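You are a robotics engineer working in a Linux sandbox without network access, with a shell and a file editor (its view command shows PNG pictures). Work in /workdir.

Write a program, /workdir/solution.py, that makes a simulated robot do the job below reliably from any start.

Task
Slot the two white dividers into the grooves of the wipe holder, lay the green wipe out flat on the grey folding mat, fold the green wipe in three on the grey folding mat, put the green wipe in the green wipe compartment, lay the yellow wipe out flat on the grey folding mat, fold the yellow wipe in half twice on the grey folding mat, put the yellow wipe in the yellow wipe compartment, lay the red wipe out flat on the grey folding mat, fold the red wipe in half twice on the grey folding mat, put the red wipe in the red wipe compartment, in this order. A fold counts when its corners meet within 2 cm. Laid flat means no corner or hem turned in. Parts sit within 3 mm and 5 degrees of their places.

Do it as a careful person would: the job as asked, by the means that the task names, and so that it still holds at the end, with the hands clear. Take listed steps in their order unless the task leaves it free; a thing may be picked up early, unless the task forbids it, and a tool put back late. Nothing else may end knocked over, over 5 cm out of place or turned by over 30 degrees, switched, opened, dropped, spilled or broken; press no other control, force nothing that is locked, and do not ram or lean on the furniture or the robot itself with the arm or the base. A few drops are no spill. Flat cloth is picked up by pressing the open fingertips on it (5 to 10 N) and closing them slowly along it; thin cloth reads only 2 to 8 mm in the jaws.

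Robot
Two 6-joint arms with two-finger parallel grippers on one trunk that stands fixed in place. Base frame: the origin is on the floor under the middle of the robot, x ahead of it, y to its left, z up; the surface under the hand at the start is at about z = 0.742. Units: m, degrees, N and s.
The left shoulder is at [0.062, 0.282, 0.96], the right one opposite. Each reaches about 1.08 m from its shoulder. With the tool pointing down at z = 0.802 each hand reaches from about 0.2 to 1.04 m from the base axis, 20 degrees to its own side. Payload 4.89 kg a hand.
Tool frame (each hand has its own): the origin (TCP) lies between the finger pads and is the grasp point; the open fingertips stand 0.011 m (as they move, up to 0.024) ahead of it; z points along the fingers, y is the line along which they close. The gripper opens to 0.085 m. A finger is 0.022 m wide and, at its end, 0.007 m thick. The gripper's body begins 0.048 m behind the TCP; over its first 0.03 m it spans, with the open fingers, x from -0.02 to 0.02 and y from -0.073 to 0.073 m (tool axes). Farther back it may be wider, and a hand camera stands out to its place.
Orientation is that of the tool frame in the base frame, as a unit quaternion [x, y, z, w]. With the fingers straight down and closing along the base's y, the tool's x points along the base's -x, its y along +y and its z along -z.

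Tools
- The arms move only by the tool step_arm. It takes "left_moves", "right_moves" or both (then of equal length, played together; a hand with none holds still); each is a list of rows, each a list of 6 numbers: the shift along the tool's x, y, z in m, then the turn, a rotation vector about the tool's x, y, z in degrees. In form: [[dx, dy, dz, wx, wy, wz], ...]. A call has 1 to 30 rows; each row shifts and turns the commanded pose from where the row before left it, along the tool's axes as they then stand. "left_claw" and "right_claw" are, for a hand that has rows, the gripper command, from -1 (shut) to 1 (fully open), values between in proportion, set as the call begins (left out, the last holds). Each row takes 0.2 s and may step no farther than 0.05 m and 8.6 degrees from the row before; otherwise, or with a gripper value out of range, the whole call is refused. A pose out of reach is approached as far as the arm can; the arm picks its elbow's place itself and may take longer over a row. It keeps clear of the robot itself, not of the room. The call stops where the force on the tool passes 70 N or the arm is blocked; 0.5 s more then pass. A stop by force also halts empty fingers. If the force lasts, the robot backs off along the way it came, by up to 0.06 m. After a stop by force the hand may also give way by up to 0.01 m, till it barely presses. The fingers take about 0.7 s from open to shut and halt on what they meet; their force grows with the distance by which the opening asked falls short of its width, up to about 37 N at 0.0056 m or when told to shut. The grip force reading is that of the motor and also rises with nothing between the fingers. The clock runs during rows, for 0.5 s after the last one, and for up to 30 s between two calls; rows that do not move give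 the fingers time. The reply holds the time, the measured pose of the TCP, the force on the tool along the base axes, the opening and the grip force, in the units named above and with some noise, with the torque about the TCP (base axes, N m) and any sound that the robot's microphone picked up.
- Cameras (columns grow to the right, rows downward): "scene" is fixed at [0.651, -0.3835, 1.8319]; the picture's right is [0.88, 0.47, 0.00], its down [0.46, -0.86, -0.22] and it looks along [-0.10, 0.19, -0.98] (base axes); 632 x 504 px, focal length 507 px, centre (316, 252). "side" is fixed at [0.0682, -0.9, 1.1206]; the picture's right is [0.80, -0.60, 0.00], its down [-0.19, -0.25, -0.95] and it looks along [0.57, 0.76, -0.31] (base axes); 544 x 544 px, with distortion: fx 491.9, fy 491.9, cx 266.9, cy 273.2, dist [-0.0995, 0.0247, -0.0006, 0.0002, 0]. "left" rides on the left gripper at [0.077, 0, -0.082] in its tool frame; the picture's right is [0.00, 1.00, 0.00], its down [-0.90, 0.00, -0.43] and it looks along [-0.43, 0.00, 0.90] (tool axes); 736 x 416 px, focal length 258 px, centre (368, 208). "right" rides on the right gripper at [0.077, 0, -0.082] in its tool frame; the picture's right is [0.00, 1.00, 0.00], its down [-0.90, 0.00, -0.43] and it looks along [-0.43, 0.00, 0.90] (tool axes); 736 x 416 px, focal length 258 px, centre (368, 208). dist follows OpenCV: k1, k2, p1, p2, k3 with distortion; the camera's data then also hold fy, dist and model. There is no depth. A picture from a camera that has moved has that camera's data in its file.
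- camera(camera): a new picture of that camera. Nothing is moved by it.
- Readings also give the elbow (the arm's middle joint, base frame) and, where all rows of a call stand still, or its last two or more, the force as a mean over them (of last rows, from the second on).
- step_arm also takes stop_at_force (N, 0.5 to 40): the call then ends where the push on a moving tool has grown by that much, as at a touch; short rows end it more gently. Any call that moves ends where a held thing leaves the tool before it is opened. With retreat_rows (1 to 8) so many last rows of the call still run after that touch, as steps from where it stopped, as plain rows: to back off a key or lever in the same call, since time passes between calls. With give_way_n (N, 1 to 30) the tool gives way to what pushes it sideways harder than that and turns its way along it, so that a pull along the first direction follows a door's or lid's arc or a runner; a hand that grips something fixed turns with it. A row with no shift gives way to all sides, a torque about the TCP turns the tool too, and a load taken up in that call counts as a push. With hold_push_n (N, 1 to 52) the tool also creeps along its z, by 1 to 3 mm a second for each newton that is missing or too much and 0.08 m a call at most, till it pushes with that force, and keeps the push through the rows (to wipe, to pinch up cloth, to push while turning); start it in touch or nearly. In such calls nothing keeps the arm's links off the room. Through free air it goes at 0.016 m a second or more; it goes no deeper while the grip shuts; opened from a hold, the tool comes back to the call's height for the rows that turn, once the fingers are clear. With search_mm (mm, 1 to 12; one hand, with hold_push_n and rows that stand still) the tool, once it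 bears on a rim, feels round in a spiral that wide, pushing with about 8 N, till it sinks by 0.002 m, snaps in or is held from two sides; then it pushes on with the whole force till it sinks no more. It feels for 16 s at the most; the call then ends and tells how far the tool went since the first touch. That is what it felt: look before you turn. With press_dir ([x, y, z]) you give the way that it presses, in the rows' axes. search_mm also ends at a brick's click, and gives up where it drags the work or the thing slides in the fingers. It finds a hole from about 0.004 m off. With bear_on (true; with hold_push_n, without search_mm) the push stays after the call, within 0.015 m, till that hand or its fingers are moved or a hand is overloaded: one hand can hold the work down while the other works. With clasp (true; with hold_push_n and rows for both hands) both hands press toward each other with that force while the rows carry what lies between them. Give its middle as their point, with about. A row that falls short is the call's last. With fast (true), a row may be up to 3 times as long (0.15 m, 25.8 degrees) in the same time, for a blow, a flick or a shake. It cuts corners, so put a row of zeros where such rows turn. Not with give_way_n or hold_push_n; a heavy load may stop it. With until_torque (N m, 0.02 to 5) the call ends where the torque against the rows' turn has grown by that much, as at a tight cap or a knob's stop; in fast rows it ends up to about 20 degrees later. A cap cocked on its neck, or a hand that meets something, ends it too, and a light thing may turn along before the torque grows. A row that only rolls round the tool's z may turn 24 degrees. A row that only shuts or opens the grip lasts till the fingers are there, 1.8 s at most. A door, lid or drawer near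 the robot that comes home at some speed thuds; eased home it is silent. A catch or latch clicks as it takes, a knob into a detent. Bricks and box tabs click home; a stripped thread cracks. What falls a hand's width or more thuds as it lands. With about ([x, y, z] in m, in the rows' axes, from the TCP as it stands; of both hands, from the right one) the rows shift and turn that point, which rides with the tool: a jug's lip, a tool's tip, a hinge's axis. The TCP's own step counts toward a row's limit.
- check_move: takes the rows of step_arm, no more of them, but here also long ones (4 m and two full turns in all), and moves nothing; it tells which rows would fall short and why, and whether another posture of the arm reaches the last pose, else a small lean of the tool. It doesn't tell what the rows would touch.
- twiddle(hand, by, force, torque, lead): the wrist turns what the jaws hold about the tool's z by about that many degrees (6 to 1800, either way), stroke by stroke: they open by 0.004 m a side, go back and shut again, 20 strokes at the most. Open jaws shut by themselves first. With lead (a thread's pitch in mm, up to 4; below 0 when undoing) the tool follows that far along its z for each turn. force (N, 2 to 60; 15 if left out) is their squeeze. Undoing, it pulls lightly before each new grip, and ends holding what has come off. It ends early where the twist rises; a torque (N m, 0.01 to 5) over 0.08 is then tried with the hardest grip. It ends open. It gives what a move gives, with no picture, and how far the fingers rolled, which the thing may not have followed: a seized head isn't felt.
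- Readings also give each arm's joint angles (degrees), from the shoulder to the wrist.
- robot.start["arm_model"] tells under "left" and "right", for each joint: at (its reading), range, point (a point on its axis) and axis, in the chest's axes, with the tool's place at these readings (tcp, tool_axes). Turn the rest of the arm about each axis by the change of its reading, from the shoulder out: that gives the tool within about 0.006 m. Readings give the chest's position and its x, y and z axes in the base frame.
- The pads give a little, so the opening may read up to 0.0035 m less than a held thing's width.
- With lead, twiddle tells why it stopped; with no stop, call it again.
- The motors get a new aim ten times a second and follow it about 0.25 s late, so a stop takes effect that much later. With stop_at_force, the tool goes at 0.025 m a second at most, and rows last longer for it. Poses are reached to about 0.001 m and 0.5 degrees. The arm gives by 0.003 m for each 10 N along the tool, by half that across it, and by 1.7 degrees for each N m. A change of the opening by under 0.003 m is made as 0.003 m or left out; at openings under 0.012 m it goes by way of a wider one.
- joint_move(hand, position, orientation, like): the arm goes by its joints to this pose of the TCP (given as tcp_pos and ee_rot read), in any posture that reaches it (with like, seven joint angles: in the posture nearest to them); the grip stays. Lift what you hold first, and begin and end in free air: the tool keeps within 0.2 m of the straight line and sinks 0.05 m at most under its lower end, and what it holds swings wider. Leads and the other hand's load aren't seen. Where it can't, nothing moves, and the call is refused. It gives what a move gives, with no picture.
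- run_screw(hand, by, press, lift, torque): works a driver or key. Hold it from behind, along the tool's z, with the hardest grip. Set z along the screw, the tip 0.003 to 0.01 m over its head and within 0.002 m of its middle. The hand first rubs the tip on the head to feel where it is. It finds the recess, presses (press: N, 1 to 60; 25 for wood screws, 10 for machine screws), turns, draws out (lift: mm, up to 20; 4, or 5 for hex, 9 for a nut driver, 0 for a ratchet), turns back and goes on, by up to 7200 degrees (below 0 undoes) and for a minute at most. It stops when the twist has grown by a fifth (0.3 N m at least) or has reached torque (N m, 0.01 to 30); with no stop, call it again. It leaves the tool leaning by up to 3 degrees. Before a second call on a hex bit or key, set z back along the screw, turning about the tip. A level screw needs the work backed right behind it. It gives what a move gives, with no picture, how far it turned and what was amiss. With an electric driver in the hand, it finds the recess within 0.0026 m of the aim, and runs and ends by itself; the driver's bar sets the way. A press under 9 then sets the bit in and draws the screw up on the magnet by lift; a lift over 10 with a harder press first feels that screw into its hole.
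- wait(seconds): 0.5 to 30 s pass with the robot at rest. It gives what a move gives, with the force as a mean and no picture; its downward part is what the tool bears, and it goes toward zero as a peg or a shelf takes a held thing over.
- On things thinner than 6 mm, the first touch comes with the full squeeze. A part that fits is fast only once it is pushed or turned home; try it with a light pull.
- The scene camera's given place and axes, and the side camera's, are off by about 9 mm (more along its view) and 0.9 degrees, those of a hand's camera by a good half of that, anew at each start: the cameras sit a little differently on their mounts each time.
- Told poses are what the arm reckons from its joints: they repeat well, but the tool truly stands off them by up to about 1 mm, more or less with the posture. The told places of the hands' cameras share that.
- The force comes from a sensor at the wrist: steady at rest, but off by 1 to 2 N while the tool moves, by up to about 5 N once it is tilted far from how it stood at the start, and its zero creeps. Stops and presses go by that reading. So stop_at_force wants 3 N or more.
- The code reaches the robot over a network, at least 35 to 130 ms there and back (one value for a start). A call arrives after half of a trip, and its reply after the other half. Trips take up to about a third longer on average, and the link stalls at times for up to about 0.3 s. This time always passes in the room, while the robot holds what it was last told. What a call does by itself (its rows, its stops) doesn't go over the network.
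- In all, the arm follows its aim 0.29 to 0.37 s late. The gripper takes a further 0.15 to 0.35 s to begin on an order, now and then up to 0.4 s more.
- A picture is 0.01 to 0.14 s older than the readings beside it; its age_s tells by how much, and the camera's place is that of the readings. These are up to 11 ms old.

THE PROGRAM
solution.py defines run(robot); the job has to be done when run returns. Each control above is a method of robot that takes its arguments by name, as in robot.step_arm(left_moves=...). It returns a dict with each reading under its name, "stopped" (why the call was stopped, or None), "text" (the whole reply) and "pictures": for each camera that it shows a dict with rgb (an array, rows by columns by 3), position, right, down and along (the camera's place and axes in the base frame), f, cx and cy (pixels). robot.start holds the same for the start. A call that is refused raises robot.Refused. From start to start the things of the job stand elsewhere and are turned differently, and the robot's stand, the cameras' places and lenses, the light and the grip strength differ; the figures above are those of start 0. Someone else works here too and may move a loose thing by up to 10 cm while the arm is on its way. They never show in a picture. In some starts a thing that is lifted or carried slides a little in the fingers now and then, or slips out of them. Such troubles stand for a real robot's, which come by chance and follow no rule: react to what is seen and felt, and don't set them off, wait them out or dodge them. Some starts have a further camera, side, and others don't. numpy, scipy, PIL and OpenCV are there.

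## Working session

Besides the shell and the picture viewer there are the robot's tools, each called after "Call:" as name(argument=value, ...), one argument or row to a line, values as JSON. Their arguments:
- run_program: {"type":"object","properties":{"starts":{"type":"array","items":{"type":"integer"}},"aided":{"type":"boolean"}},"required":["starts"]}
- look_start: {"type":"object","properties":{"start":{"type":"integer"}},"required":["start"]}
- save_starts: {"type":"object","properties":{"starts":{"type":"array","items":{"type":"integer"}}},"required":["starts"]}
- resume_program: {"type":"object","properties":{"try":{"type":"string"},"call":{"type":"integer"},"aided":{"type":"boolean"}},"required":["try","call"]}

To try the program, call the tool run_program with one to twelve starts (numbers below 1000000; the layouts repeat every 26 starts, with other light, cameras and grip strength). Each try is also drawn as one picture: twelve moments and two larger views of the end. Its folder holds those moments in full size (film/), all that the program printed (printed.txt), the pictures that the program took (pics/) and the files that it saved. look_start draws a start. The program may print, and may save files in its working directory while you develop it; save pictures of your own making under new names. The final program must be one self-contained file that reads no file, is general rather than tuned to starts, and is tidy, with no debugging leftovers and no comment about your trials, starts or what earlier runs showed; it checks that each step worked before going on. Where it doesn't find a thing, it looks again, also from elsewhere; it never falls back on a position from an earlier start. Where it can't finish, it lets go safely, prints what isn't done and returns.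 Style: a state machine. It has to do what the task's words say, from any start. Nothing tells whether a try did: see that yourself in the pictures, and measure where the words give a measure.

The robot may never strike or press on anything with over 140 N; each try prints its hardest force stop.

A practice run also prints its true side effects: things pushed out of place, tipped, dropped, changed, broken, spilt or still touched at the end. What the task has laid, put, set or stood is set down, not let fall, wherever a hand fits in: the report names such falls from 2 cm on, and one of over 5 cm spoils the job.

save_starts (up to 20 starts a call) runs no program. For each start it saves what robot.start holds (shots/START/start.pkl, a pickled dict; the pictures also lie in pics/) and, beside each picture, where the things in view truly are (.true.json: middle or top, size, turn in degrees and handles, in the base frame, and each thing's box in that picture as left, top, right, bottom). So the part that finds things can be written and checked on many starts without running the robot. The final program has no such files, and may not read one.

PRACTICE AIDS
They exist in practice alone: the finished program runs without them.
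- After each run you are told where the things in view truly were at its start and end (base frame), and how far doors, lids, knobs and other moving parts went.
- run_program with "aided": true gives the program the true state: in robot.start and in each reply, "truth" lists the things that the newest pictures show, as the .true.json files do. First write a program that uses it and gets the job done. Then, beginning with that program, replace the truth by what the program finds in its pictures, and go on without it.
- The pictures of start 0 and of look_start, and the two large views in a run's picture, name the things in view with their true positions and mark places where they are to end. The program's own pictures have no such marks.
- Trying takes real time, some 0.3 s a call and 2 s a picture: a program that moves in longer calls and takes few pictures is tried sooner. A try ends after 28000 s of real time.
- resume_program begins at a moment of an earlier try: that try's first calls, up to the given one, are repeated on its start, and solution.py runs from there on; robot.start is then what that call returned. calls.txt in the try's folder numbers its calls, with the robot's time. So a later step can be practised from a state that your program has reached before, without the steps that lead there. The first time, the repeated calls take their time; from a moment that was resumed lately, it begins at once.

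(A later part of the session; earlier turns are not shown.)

```bash
cd /workdir; ls runs | tail -30 | tr '\n' ' '; grep -n -B12 -A6 "force on the tool\|70 N\|passed" runs/054_start10/log.txt | cut -c1-260 | head -60
```

```text
041_start22 042_start22 043_start22 044_start22 045_start22 046_start22 047_start22 048_start22 049_start22 050_start22 051_start22 052_start22 053_start22 054_start10 054_start11 054_start13 054_start15 054_start16 054_start17 055_start22 056_start22 057_start22 058_start22 059_start22 060_start22 061_start22 062_start22 063_start22 064_start22 065_start22 44-[   99] STATE SPREAD ['green'] 41
45-[  102]   t=44.4 (3.8s, real 2.2) l [0.6187, 0.2334, 0.8089] e1 F[-0.1, 0.2, 0.3] o0.0389 r [0.5152, 0.0359, 0.8096] e0 F[0.5, -0.3, 0.2] o0.0391 {'fast': True}  
46-[  103] look 12 left
47-[  103] moved? 0 0
48-[  104]   t=45.6 (1.2s, real 1.3) l [0.619, 0.2325, 0.7667] e2 F[0.1, 0.4, 0.5] o0.0391 r [0.5152, 0.0357, 0.7677] e0 F[-0.5, -0.4, 0.3] o0.0391   
49-[  107]   t=46.8 (1.2s, real 3.1) l [0.6193, 0.2323, 0.7648] e2 F[-0.8, -0.2, 6.7] o0.0391 r [0.5151, 0.0355, 0.7652] e3 F[-1.2, -1.7, 7.8] o0.0397 {'hold_push_n': 7.0}  
50-[  111]   t=48.3 (1.5s, real 3.7) l [0.6219, 0.2275, 0.7667] e3 F[0.2, -2.0, 8.8] o0.0244 r [0.5103, 0.038, 0.7661] e2 F[2.4, -1.6, 6.9] o0.0241 {'hold_push_n': 7.0}  
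51-[  114]   t=49.8 (1.5s, real 3.6) l [0.6241, 0.2229, 0.7676] e3 F[-5.5, 2.5, 14.0] o0.0119 r [0.5037, 0.0404, 0.7667] e2 F[-0.1, -2.1, 8.9] o0.0099 {'hold_push_n': 7.0}  
52-[  120]   t=51.2 (1.4s, real 5.7) l [0.6268, 0.2203, 0.768] e5 F[-2.8, 3.7, 8.4] o0.0043 r [0.5009, 0.0416, 0.7668] e3 F[2.9, -2.3, 6.9] o0.0029 {'hold_push_n': 7.0}  
53-[  123]   t=52.1 (0.9s, real 3.3) l [0.6268, 0.2203, 0.768] e3 F[-2.8, 3.7, 8.4] o0.0043 r [0.5009, 0.0416, 0.7668] e3 F[2.8, -2.0, 6.9] o0.0029   
54-[  123] PINCH [('l', 1, 0, 0.0043), ('r', 1, 0, 0.0029)]
55-[  136]   t=55.8 (3.7s, real 12.4) l [0.2724, 0.1678, 1.0617] e3 F[0.2, 0.0, -0.5] o0.0041 r [0.2728, -0.0525, 1.0629] e2 F[-0.1, -1.3, -0.9] o0.0029   
56:[  144]   t=57.9 (2.1s, real 8.3) l [0.2715, 0.1949, 1.0627] e104 F[0.2, -0.4, 0.0] o0.0041 r [0.2722, -0.0563, 1.0633] e17 F[-0.5, 0.3, 0.1] o0.0029 {'stop_at_force': 3} stopped in row 4 (right hand): the force on the tool changed by as much as was asked; 
57-[  144] width 0.243
58-[  160]   t=62.2 (4.3s, real 15.8) l [0.5924, 0.1786, 0.7714] e1 F[-2.2, -0.6, 1.9] o0.0043 r [0.591, -0.0642, 0.7704] e1 F[-0.7, -0.4, -0.1] o0.0029   
59-[  165]   t=63.9 (1.7s, real 5.6) l [0.5929, 0.1784, 0.7709] e1 F[-0.2, 0.3, -0.2] o0.0499 r [0.5909, -0.0643, 0.7703] e1 F[-0.4, -0.9, 0.0] o0.0499   
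60-[  173]   t=66.5 (2.6s, real 8.0) l [0.6581, 0.1788, 0.817] e1 F[0.1, 0.1, -0.3] o0.0499 r [0.6558, -0.064, 0.8171] e1 F[-1.0, -0.2, -0.6] o0.0499   
61-[  173] STATE INSPECT_WIPE ['green'] 66
62-[  174]   t=67.4 (0.9s, real 0.9) l [0.6576, 0.1786, 0.8602] e0 F[0.2, 0.4, -0.5] o0.0499 r [0.6558, -0.0642, 0.8595] e1 F[-0.5, -0.5, 0.2] o0.0499 {'fast': True}  
--
68-[  177] STATE SPREAD ['green'] 69
69-[  179]   t=72.2 (2.9s, real 2.0) l [0.6007, 0.1773, 0.8106] e1 F[0.3, -0.3, 0.9] o0.0397 r [0.4393, 0.0075, 0.8106] e1 F[-0.1, -0.2, -0.1] o0.0391 {'fast': True}  
70-[  180] look 14 left
71-[  180] moved? 0 0
72-[  181]   t=73.4 (1.2s, real 1.9) l [0.6006, 0.1771, 0.7682] e1 F[-0.2, 0.2, 0.2] o0.0397 r [0.4395, 0.0072, 0.7681] e0 F[-0.6, 0.2, 0.1] o0.0391   
73-[  186]   t=74.6 (1.2s, real 5.0) l [0.6011, 0.1768, 0.7656] e3 F[-0.9, 0.0, 6.6] o0.0397 r [0.4398, 0.007, 0.7655] e3 F[-2.3, -0.8, 9.9] o0.0397 {'hold_push_n': 7.0}  
74-[  191]   t=76.2 (1.6s, real 4.7) l [0.6071, 0.1752, 0.7671] e2 F[0.4, 0.0, 7.5] o0.0261 r [0.4446, 0.0012, 0.7667] e3 F[1.2, -2.2, 7.1] o0.0249 {'hold_push_n': 7.0}  
75-[  197]   t=77.8 (1.6s, real 5.8) l [0.6126, 0.1741, 0.7678] e3 F[-1.8, 1.5, 9.3] o0.0119 r [0.4462, -0.0016, 0.7678] e4 F[-0.3, 0.7, 9.7] o0.0128 {'hold_push_n': 7.0}  
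76-[  203]   t=79.3 (1.5s, real 6.1) l [0.6169, 0.1736, 0.7678] e3 F[-3.6, 1.5, 10.2] o0.0084 r [0.4485, -0.0063, 0.7675] e3 F[-0.6, 3.0, 8.3] o0.0035 {'hold_push_n': 7.0}  
77-[  206]   t=80.2 (0.9s, real 2.9) l [0.6169, 0.1737, 0.7678] e3 F[-3.7, 1.4, 10.0] o0.0084 r [0.4485, -0.0063, 0.7675] e3 F[-0.5, 3.4, 8.2] o0.0035   
78-[  206] PINCH [('l', 1, 2, 0.0084), ('r', 1, 2, 0.0035)]
79-[  217]   t=83.7 (3.5s, real 11.0) l [0.2727, 0.178, 1.0623] e4 F[0.3, -0.4, -0.4] o0.0084 r [0.2729, -0.0662, 1.0623] e3 F[-0.1, -0.1, -0.8] o0.0032   
80:[  228]   t=87.9 (4.2s, real 10.8) l [0.272, 0.2565, 1.0636] e41 F[0.1, -2.0, -0.3] o0.0075 r [0.2727, -0.0696, 1.0639] e3 F[-0.2, 2.3, -0.3] o0.0032 {'stop_at_force': 3} stopped in row 9 (right hand): the force on the tool changed by as much as was asked; 
81-[  228] width 0.32
82-[  242]   t=92.2 (4.3s, real 14.9) l [0.5922, 0.248, 0.7722] e1 F[-0.5, -1.4, -0.3] o0.0075 r [0.5916, -0.0718, 0.7717] e1 F[-0.5, 0.7, 1.2] o0.0032   
83-[  248]   t=93.8 (1.6s, real 5.6) l [0.592, 0.2478, 0.7722] e0 F[0.1, 0.2, 0.2] o0.0496 r [0.5913, -0.072, 0.7714] e1 F[-0.1, -0.2, 0.0] o0.0496   
84-[  254]   t=96.5 (2.7s, real 6.1) l [0.6578, 0.2483, 0.8156] e1 F[0.0, -0.2, -0.1] o0.0496 r [0.6564, -0.0716, 0.8174] e1 F[0.0, -0.6, -0.3] o0.0496   
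85-[  254] STATE INSPECT_WIPE ['green'] 96
86-[  255]   t=97.4 (0.9s, real 0.9) l [0.6578, 0.2486, 0.8595] e1 F[0.0, 0.0, -0.6] o0.0496 r [0.6569, -0.0718, 0.8606] e1 F[0.0, -0.4, -0.6] o0.0496 {'fast': True}  
--
92-[  259] STATE SPREAD ['green'] 99
93-[  262]   t=102.6 (3.3s, real 3.3) l [0.5987, 0.2104, 0.8101] e2 F[0.3, 0.4, -0.1] o0.0389 r [0.4654, 0.0292, 0.8101] e0 F[0.5, -0.2, -0.6] o0.0389 {'fast': True}  
94-[  263] look 16 left
95-[  263] moved? 0 0
96-[  265]   t=103.7 (1.1s, real 2.3) l [0.5968, 0.2088, 0.7689] e1 F[0.0, -0.1, 0.5] o0.0389 r [0.465, 0.0291, 0.7681] e1 F[-0.6, 0.6, -0.1] o0.0389   
97-[  269]   t=105.0 (1.3s, real 4.3) l [0.597, 0.2089, 0.7647] e4 F[-0.9, 0.2, 6.5] o0.0391 r [0.4653, 0.029, 0.7652] e3 F[-1.1, -1.2, 9.9] o0.0391 {'hold_push_n': 7.0}  
98-[  273]   t=106.5 (1.5s, real 4.0) l [0.6027, 0.2063, 0.7657] e1 F[-2.2, 0.9, 8.6] o0.0241 r [0.4707, 0.0267, 0.7664] e2 F[-2.1, -1.5, 7.5] o0.0244 {'hold_push_n': 7.0}  
99-[  277]   t=108.0 (1.5s, real 4.3) l [0.6086, 0.2022, 0.7659] e3 F[-2.8, 2.2, 8.9] o0.0119 r [0.4784, 0.0228, 0.767] e3 F[1.7, -1.8, 6.6] o0.0104 {'hold_push_n': 7.0}  
100-[  283]   t=109.5 (1.5s, real 5.2) l [0.6108, 0.2003, 0.7662] e3 F[-1.6, 1.5, 7.1] o0.0032 r [0.4799, 0.0223, 0.7671] e3 F[2.0, -2.1, 7.1] o0.0032 {'hold_push_n': 7.0}  
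101-[  286]   t=110.3 (0.8s, real 3.0) l [0.6107, 0.2003, 0.7663] e2 F[-0.1, 0.6, 2.7] o0.0032 r [0.48, 0.0223, 0.7671] e3 F[1.9, -2.2, 7.2] o0.0032   
102-[  286] PINCH [('l', 1, 2, 0.0032), ('r', 1, 2, 0.0032)]
103-[  299]   t=113.8 (3.5s, real 13.5) l [0.2734, 0.1705, 1.0647] e3 F[0.0, 0.1, 0.1] o0.0032 r [0.2732, -0.0536, 1.0629] e3 F[-0.6, -0.2, -0.3] o0.0029   
104:[  305]   t=115.7 (1.9s, real 6.2) l [0.2735, 0.1902, 1.0643] e109 F[-0.1, -1.6, -0.3] o0.0032 r [0.2732, -0.0559, 1.063] e18 F[0.2, 0.9, -0.5] o0.0029 {'stop_at_force': 3} stopped in row 3 (left hand): the force on the tool changed by as much as was asked
105-[  305] width 0.238
106-[  325]   t=120.0 (4.3s, real 20.1) l [0.5913, 0.1774, 0.7706] e1 F[-0.7, 0.3, 1.3] o0.0032 r [0.5923, -0.0624, 0.7715] e2 F[-0.5, 0.1, -0.3] o0.0029   
107-[  330]   t=121.6 (1.6s, real 4.1) l [0.5911, 0.1775, 0.7707] e1 F[-0.1, -0.1, -0.3] o0.0505 r [0.5922, -0.0624, 0.7717] e0 F[-0.5, -0.1, -0.3] o0.0496   
108-[  335]   t=124.3 (2.7s, real 5.4) l [0.6567, 0.1783, 0.816] e2 F[0.0, 0.2, -0.6] o0.0505 r [0.6566, -0.0636, 0.8166] e1 F[-0.6, -0.7, -0.1] o0.0496   
109-[  335] STATE INSPECT_WIPE ['green'] 124
110-[  336]   t=125.2 (0.9s, real 1.0) l [0.6565, 0.1777, 0.8595] e1 F[0.1, 0.6, -0.3] o0.0505 r [0.6572, -0.0637, 0.8595] e1 F[0.2, -1.1, -1.1] o0.0496 {'fast': True}  
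--
```

```bash
cd /workdir; grep -n "stopped" runs/054_start10/log.txt | grep -v "as much as was asked" | cut -c1-330 | head; grep -n "stopped" runs/054_start15/log.txt | grep -v "as much as was asked" | cut -c1-330 | head; cat dev/trace.py dev/folds.py
```

```text
124:[  367]   t=137.7 (2.0s, real 6.9) l [0.4609, 0.1984, 0.7659] e3 F[-4.6, 0.9, 10.3] o0.0017 r [0.4019, -0.0312, 0.7672] e3 F[-0.2, -1.6, 3.1] o0.0023 {'hold_push_n': 7.0} stopped in row 1 (left hand): the force on the tool passed its limit at 70 N (the readings are from after the  ['stops so far: 1, the hardest at 70 N']
51:[  115]   t=51.9 (1.2s, real 3.7) l [0.5281, 0.0128, 0.7698] e4 F[-1.0, 0.2, 2.0] o0.0132 r [0.526, -0.1697, 0.7683] e4 F[-1.5, -0.6, 3.2] o0.0125 {'hold_push_n': 7.0} stopped in row 1 (right hand): the force on the tool passed its limit at 70 N (the readings are from after the ['stops so far: 1, the hardest at 70 N']
"""compact state trace: python3 dev/trace.py RUN starts..."""
import sys,re
run=sys.argv[1]
ab={'DRAW_OUT':'D','SPREAD':'S','STROKE':'k','FOLD':'F','STOW':'W','TAKE_DIVIDER':'t','SLOT_DIVIDER':'s','CHECK_SLOT':'c'}
for k in sys.argv[2:]:
    out='';col=None
    for l in open(f'runs/{run}_start{k}/log.txt'):
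        m=re.search(r"STATE (\w+) \[(.*)\]",l)
        if m:
            if m.group(2)!=col and m.group(1)=='INSPECT_WIPE': col=m.group(2); out+=' |'+col[1]+': '
            out+=ab.get(m.group(1),'')
        if 'FAILED' in l: out+='!'
        if 'passed its limit' in l: out+='#'
        if 'Traceback' in l: out+=' EXC'
        if ' END ' in l: out+=l[l.index(' END'):].rstrip()
    print(k,out)
"""fold / stow lines: python3 dev/folds.py RUN colourletter starts..."""
import sys,re
run,c=sys.argv[1:3]
for k in sys.argv[3:]:
    print('==',k); col=None; st=None; last=None
    for l in open(f'runs/{run}_start{k}/log.txt'):
        l=re.sub(r'^\[ *\d+\] +','',l.rstrip())
        m=re.search(r"STATE (\w+) \['(.)",l)
        if m:
            st,col=m.groups()
            if col in c and st=='FOLD' and last and 'look0' in last: print(last); last=None
            continue
        if col is None or col not in c: continue
        l=re.sub(r'\.0\b|\.(?=[ \]])','',l); l=re.sub(r' +',' ',l).replace("'",'').replace(', ',',').replace('[ ','[').replace('TRUE ','')
        if l.startswith('look0'): last=l
        elif re.match(r'(turned |look[12] |STOWED|SIZE|BEYOND|FAILED|HANG|CREASE )',l) or (st in('STOW','FOLD') and re.match('PINCH|lean' if st=='FOLD' else 'PINCH|pinched',l)):
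            print(' '+l, end='\n' if not re.match('PINCH|lean|BEYOND|CREASE|look[12]',l) else '')
```

```bash
cd /workdir; sed -n 116,127p runs/054_start10/log.txt | cut -c1-230; echo; sed -n 43,54p runs/054_start15/log.txt | cut -c1-230; grep -l "passed its limit" runs/*/log.txt | wc -l; grep -h "passed its limit" runs/*/log.txt | grep -o "hardest at [0-9]* N" | sort | uniq -c; grep -c "^.*PINCH \[" runs/0[0-5]*/log.txt | awk -F: '{s+=$2} END {print s}'
```

```text
[  339] STATE SPREAD ['green'] 127
[  342]   t=130.3 (3.1s, real 2.9) l [0.4452, 0.2045, 0.8092] e1 F[-0.2, 0.2, 0.3] o0.0389 r [0.3863, -0.0287, 0.8104] e1 F[0.9, -0.6, -0.6] o0.0389 {'fast': True}  
[  344] look 18 left
[  344] moved? 188 0
[  345]   t=131.4 (1.1s, real 1.3) l [0.446, 0.2054, 0.7676] e0 F[-0.1, 0.2, 0.3] o0.0389 r [0.3869, -0.0281, 0.7677] e1 F[-0.1, -0.4, -0.6] o0.0389   
[  349]   t=132.7 (1.3s, real 4.1) l [0.4463, 0.2054, 0.7645] e3 F[-1.0, 1.3, 8.7] o0.0391 r [0.3871, -0.0284, 0.7651] e3 F[-1.6, -2.3, 10.3] o0.0391 {'hold_push_n': 7.0}  
[  354]   t=134.2 (1.5s, real 5.1) l [0.4523, 0.2021, 0.7656] e2 F[-1.5, 1.4, 9.1] o0.0264 r [0.3922, -0.0298, 0.7661] e2 F[-1.1, 1.0, 7.4] o0.0264 {'hold_push_n': 7.0}  
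[  360]   t=135.7 (1.5s, real 5.4) l [0.4577, 0.2, 0.7661] e3 F[-1.4, -0.4, 8.4] o0.0136 r [0.3995, -0.0312, 0.7669] e3 F[1.0, -1.0, 7.2] o0.0096 {'hold_push_n': 7.0}  
[  367]   t=137.7 (2.0s, real 6.9) l [0.4609, 0.1984, 0.7659] e3 F[-4.6, 0.9, 10.3] o0.0017 r [0.4019, -0.0312, 0.7672] e3 F[-0.2, -1.6, 3.1] o0.0023 {'hold_push_n': 7.0} stopped in row 1 (left hand): the force on the tool passed 
[  367] PINCH [('l', 1, 0, 0.0017), ('r', 1, 0, 0.0023)]
[  379]   t=140.8 (3.1s, real 12.7) l [0.2696, 0.177, 1.0668] e3 F[-0.2, 0.2, -0.1] o0.0017 r [0.272, -0.061, 1.0645] e1 F[-0.1, 0.6, -0.5] o0.0023   ['stops so far: 1, the hardest at 70 N']
[  383]   t=142.1 (1.3s, real 4.2) l [0.2692, 0.1833, 1.0673] e115 F[-0.2, -1.2, -0.3] o0.0017 r [0.2718, -0.0598, 1.065] e12 F[0.1, 1.0, 0.7] o0.0023 {'stop_at_force': 3} stopped in row 2 (left hand): the force on the tool change

[  100] CHOICE 0.31 [('l', array([-0.086,  0.112]), -92, 1), ('r', array([-0.09 , -0.057]), 88, 1)]
[  100] STATE SPREAD ['red'] 44
[  102]   t=46.4 (2.8s, real 1.6) l [0.5158, 0.0142, 0.8132] e2 F[0.5, -0.2, 0.1] o0.0396 r [0.5117, -0.1676, 0.8123] e1 F[0.8, -0.3, 0.3] o0.0391 {'fast': True}  
[  103] look 12 left
[  103] moved? 518 0
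[  104]   t=47.6 (1.2s, real 1.4) l [0.5168, 0.0137, 0.7701] e0 F[0.2, 0.2, 0.7] o0.0396 r [0.5114, -0.1669, 0.7695] e0 F[-0.2, 0.2, -0.1] o0.0391   
[  107]   t=49.1 (1.5s, real 3.0) l [0.5174, 0.0129, 0.7671] e3 F[-0.9, 5.0, 9.6] o0.0401 r [0.5117, -0.1667, 0.7668] e3 F[-1.5, -3.0, 10.5] o0.0396 {'hold_push_n': 7.0}  
[  112]   t=50.7 (1.6s, real 4.5) l [0.5236, 0.0129, 0.7684] e2 F[1.3, 1.0, 6.3] o0.0259 r [0.5159, -0.1665, 0.7678] e3 F[-8.1, -0.9, 9.5] o0.0269 {'hold_push_n': 7.0}  
[  115]   t=51.9 (1.2s, real 3.7) l [0.5281, 0.0128, 0.7698] e4 F[-1.0, 0.2, 2.0] o0.0132 r [0.526, -0.1697, 0.7683] e4 F[-1.5, -0.6, 3.2] o0.0125 {'hold_push_n': 7.0} stopped in row 1 (right hand): the force on the tool passed it
[  121]   t=53.5 (1.6s, real 5.3) l [0.5331, 0.0129, 0.7697] e1 F[-3.9, -1.2, 5.5] o0.0041 r [0.5271, -0.1669, 0.769] e2 F[-0.6, 1.0, 1.5] o0.0029 {'hold_push_n': 7.0}  ['stops so far: 1, the hardest at 70 N']
[  123]   t=54.5 (1.0s, real 2.7) l [0.5331, 0.0129, 0.7697] e1 F[-4.0, -1.3, 5.2] o0.0041 r [0.5273, -0.1669, 0.7687] e0 F[-0.6, 2.3, 0.3] o0.0024   ['stops so far: 1, the hardest at 70 N']
[  123] PINCH [('l', 1, 14, 0.0041), ('r', 1, 14, 0.0024)]
10
      9 hardest at 70 N
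      1 hardest at 80 N
257
```

```bash
cd /workdir; grep  "passed its limit" runs/*/log.txt | sed 's/stopped in row/SR/; s/the force on the tool passed its limit at 70 N (the readings are from after the//' | cut -c1-250; grep -h "hold_push_n" runs/*/log.txt | wc -l
```

```text
runs/007_start0/log.txt:[  293]   t=129.7 (1.4s, real 2.1) l [0.4969, 0.0011, 0.7782] e7 F[0.6, 0.5, -0.4] o0.0283 r [0.641, -0.184, 0.804] e33 F[2.8, 0.7, 4.8] o0.0299  SR 2 (right hand): the force on the tool passed its limit at 80 N (the readings 
runs/007_start1/log.txt:[  208]   t=75.8 (1.3s, real 5.8) l [0.6173, 0.1624, 0.7691] e13 F[-1.6, 1.6, 6.8] o0.0025 r [0.4975, -0.1083, 0.7678] e12 F[0.3, 0.5, 1.4] o0.0  SR 2 (right hand):  ['stops so far: 1, the hardest at 70 N']
runs/007_start14/log.txt:[  306]   t=136.0 (1.0s, real 0.6) l [0.635, -0.0925, 0.8036] e33 F[0.2, -0.1, -0.4] o0.0284 r [0.7656, -0.2826, 0.8045] e34 F[-2.8, -0.1, 4.2] o0.0284  SR 2 (right hand):  ['stops so far: 1, the hardest at 70 N']
runs/007_start8/log.txt:[  282]   t=128.8 (1.3s, real 4.8) l [0.6218, 0.2331, 0.7667] e11 F[-0.2, -1.1, 3.3] o0.0036 r [0.4553, -0.0044, 0.7674] e11 F[0.3, -0.5, 2.1] o0.0  SR 2 (right hand):  ['stops so far: 1, the hardest at 70 N']
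runs/011_start0/log.txt:[  184]   t=90.0 (1.2s, real 3.2) l [0.4612, 0.0983, 0.769] e4 F[-0.2, 0.6, 0.4] o0.0117 r [0.4799, -0.0503, 0.7688] e5 F[-1.3, 2.5, 0.6] o0.0112 {'hold_push_n': 7.0} SR 1 (left hand):   ['stops so far: 1, the hardest at 70 N'
runs/014_start0/log.txt:[   36]   t=137.7 (1.0s, real 2.2) l [0.4179, 0.0915, 0.7686] e5 F[-5.5, 7.3, 16.2] o0.0112 r [0.4193, -0.0787, 0.7682] e6 F[0.4, 2.1, 2.5] o0.0104 {'hold_push_n': 7.0} SR 1 (left hand):   ['stops so far: 2, the hardest at 70 
runs/025_start1/log.txt:[ 1236]   t=319.9 (1.3s, real 5.5) l [0.4932, 0.1128, 0.7688] e4 F[1.4, -0.7, 0.6] o0.0116 r [0.5019, -0.0669, 0.7685] e4 F[1.3, -0.3, 1.6] o0.0131 {'hold_push_n': 7.0} SR 1 (right hand):  ['stops so far: 1, the hardest at 70 
runs/025_start3/log.txt:[ 1084]   t=269.8 (2.2s, real 14.0) l [0.6324, -0.0332, 0.9611] e252 F[0.1, 0.1, 0.0] o0.0025  SR 8 (left hand):   ['stops so far: 1, the hardest at 70 N']
runs/054_start10/log.txt:[  367]   t=137.7 (2.0s, real 6.9) l [0.4609, 0.1984, 0.7659] e3 F[-4.6, 0.9, 10.3] o0.0017 r [0.4019, -0.0312, 0.7672] e3 F[-0.2, -1.6, 3.1] o0.0023 {'hold_push_n': 7.0} SR 1 (left hand):   ['stops so far: 1, the hardest at 
runs/054_start15/log.txt:[  115]   t=51.9 (1.2s, real 3.7) l [0.5281, 0.0128, 0.7698] e4 F[-1.0, 0.2, 2.0] o0.0132 r [0.526, -0.1697, 0.7683] e4 F[-1.5, -0.6, 3.2] o0.0125 {'hold_push_n': 7.0} SR 1 (right hand):  ['stops so far: 1, the hardest at 70 
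1495
```

```bash
cd /workdir; cat > tmp/q1.py <<'E'
import json,glob,numpy as np
for k in range(26):
    f=glob.glob(f'shots/{k}/pics/*scene*.true.json')
    if not f: continue
    T=json.load(open(f[0])); T=T if isinstance(T,list) else T.get('things') or list(T.values())[0]
    d={t['name']:t for t in T}
    m=[t for n,t in d.items() if 'mat' in n][0]
    c=np.array(m.get('centre') or m.get('top'))[:2]
    out=f'{k} mat {c.round(2)} '
    for n,t in d.items():
        if n.endswith('wipe'):
            p=np.array(t.get('centre') or t.get('top'))[:2]-c
            out+=f"{n[0]} {p.round(2)} sz {np.round(t.get('size',[0,0])[:2],2)} "
    print(out)
E
python3 tmp/q1.py
```

```text
0 mat [ 0.54 -0.  ] g [0.26 0.08] sz [0 0] y [-0.04  0.33] sz [0 0] r [0.19 0.41] sz [0 0] 
1 mat [ 0.54 -0.  ] g [0.3  0.11] sz [0 0] y [-0.06  0.3 ] sz [0 0] r [0.18 0.34] sz [0 0] 
2 mat [ 0.54 -0.1 ] g [0.28 0.05] sz [0 0] y [-0.04  0.4 ] sz [0 0] r [0.21 0.36] sz [0 0] 
3 mat [ 0.64 -0.  ] g [0.33 0.06] sz [0 0] y [-0.07  0.35] sz [0 0] r [0.21 0.36] sz [0 0] 
4 mat [ 0.64 -0.  ] g [0.29 0.13] sz [0 0] y [-0.02  0.36] sz [0 0] r [0.18 0.34] sz [0 0] 
5 mat [ 0.59 -0.  ] g [0.3 0.1] sz [0 0] y [-0.04  0.33] sz [0 0] r [0.23 0.39] sz [0 0] 
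6 mat [ 0.54 -0.1 ] g [0.3  0.12] sz [0 0] y [-0.07  0.42] sz [0 0] r [0.18 0.34] sz [0 0] 
7 mat [ 0.64 -0.06] g [0.27 0.08] sz [0 0] y [-0.07  0.36] sz [0 0] r [0.18 0.4 ] sz [0 0] 
8 mat [0.49 0.04] g [0.27 0.08] sz [0 0] y [-0.06  0.32] sz [0 0] r [0.2  0.41] sz [0 0] 
9 mat [0.64 0.04] g [0.31 0.06] sz [0 0] y [-0.09  0.35] sz [0 0] r [0.17 0.38] sz [0 0] 
10 mat [0.49 0.04] g [0.26 0.11] sz [0 0] y [-0.04  0.31] sz [0 0] r [0.18 0.34] sz [0 0] 
11 mat [ 0.64 -0.  ] g [0.29 0.07] sz [0 0] y [-0.06  0.39] sz [0 0] r [0.19 0.39] sz [0 0] 
12 mat [ 0.59 -0.1 ] g [0.28 0.07] sz [0 0] y [-0.06  0.31] sz [0 0] r [0.23 0.37] sz [0 0] 
13 mat [ 0.64 -0.  ] g [0.33 0.06] sz [0 0] y [-0.08  0.34] sz [0 0] r [0.19 0.39] sz [0 0] 
14 mat [ 0.69 -0.1 ] g [0.3  0.06] sz [0 0] y [-0.08  0.3 ] sz [0 0] r [0.2  0.35] sz [0 0] 
15 mat [ 0.59 -0.1 ] g [0.29 0.05] sz [0 0] y [-0.09  0.37] sz [0 0] r [0.24 0.38] sz [0 0] 
16 mat [ 0.54 -0.06] g [0.29 0.07] sz [0 0] y [-0.07  0.37] sz [0 0] r [0.2 0.4] sz [0 0] 
17 mat [ 0.54 -0.06] g [0.3  0.04] sz [0 0] y [-0.07  0.37] sz [0 0] r [0.19 0.38] sz [0 0] 
18 mat [ 0.54 -0.1 ] g [0.27 0.12] sz [0 0] y [-0.05  0.3 ] sz [0 0] r [0.18 0.34] sz [0 0] 
19 mat [ 0.64 -0.1 ] g [0.33 0.07] sz [0 0] y [-0.05  0.3 ] sz [0 0] r [0.24 0.35] sz [0 0] 
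20 mat [ 0.64 -0.06] g [0.28 0.04] sz [0 0] y [-0.09  0.36] sz [0 0] r [0.21 0.4 ] sz [0 0] 
21 mat [ 0.64 -0.  ] g [0.29 0.06] sz [0 0] y [-0.08  0.34] sz [0 0] r [0.23 0.39] sz [0 0] 
22 mat [ 0.49 -0.  ] g [0.29 0.05] sz [0 0] y [-0.06  0.31] sz [0 0] r [0.24 0.39] sz [0 0] 
23 mat [ 0.54 -0.1 ] g [0.31 0.12] sz [0 0] y [-0.06  0.38] sz [0 0] r [0.18 0.34] sz [0 0] 
24 mat [ 0.59 -0.1 ] g [0.32 0.11] sz [0 0] y [-0.06  0.37] sz [0 0] r [0.18 0.34] sz [0 0] 
25 mat [ 0.59 -0.06] g [0.3  0.04] sz [0 0] y [-0.07  0.33] sz [0 0] r [0.18 0.41] sz [0 0] 
```

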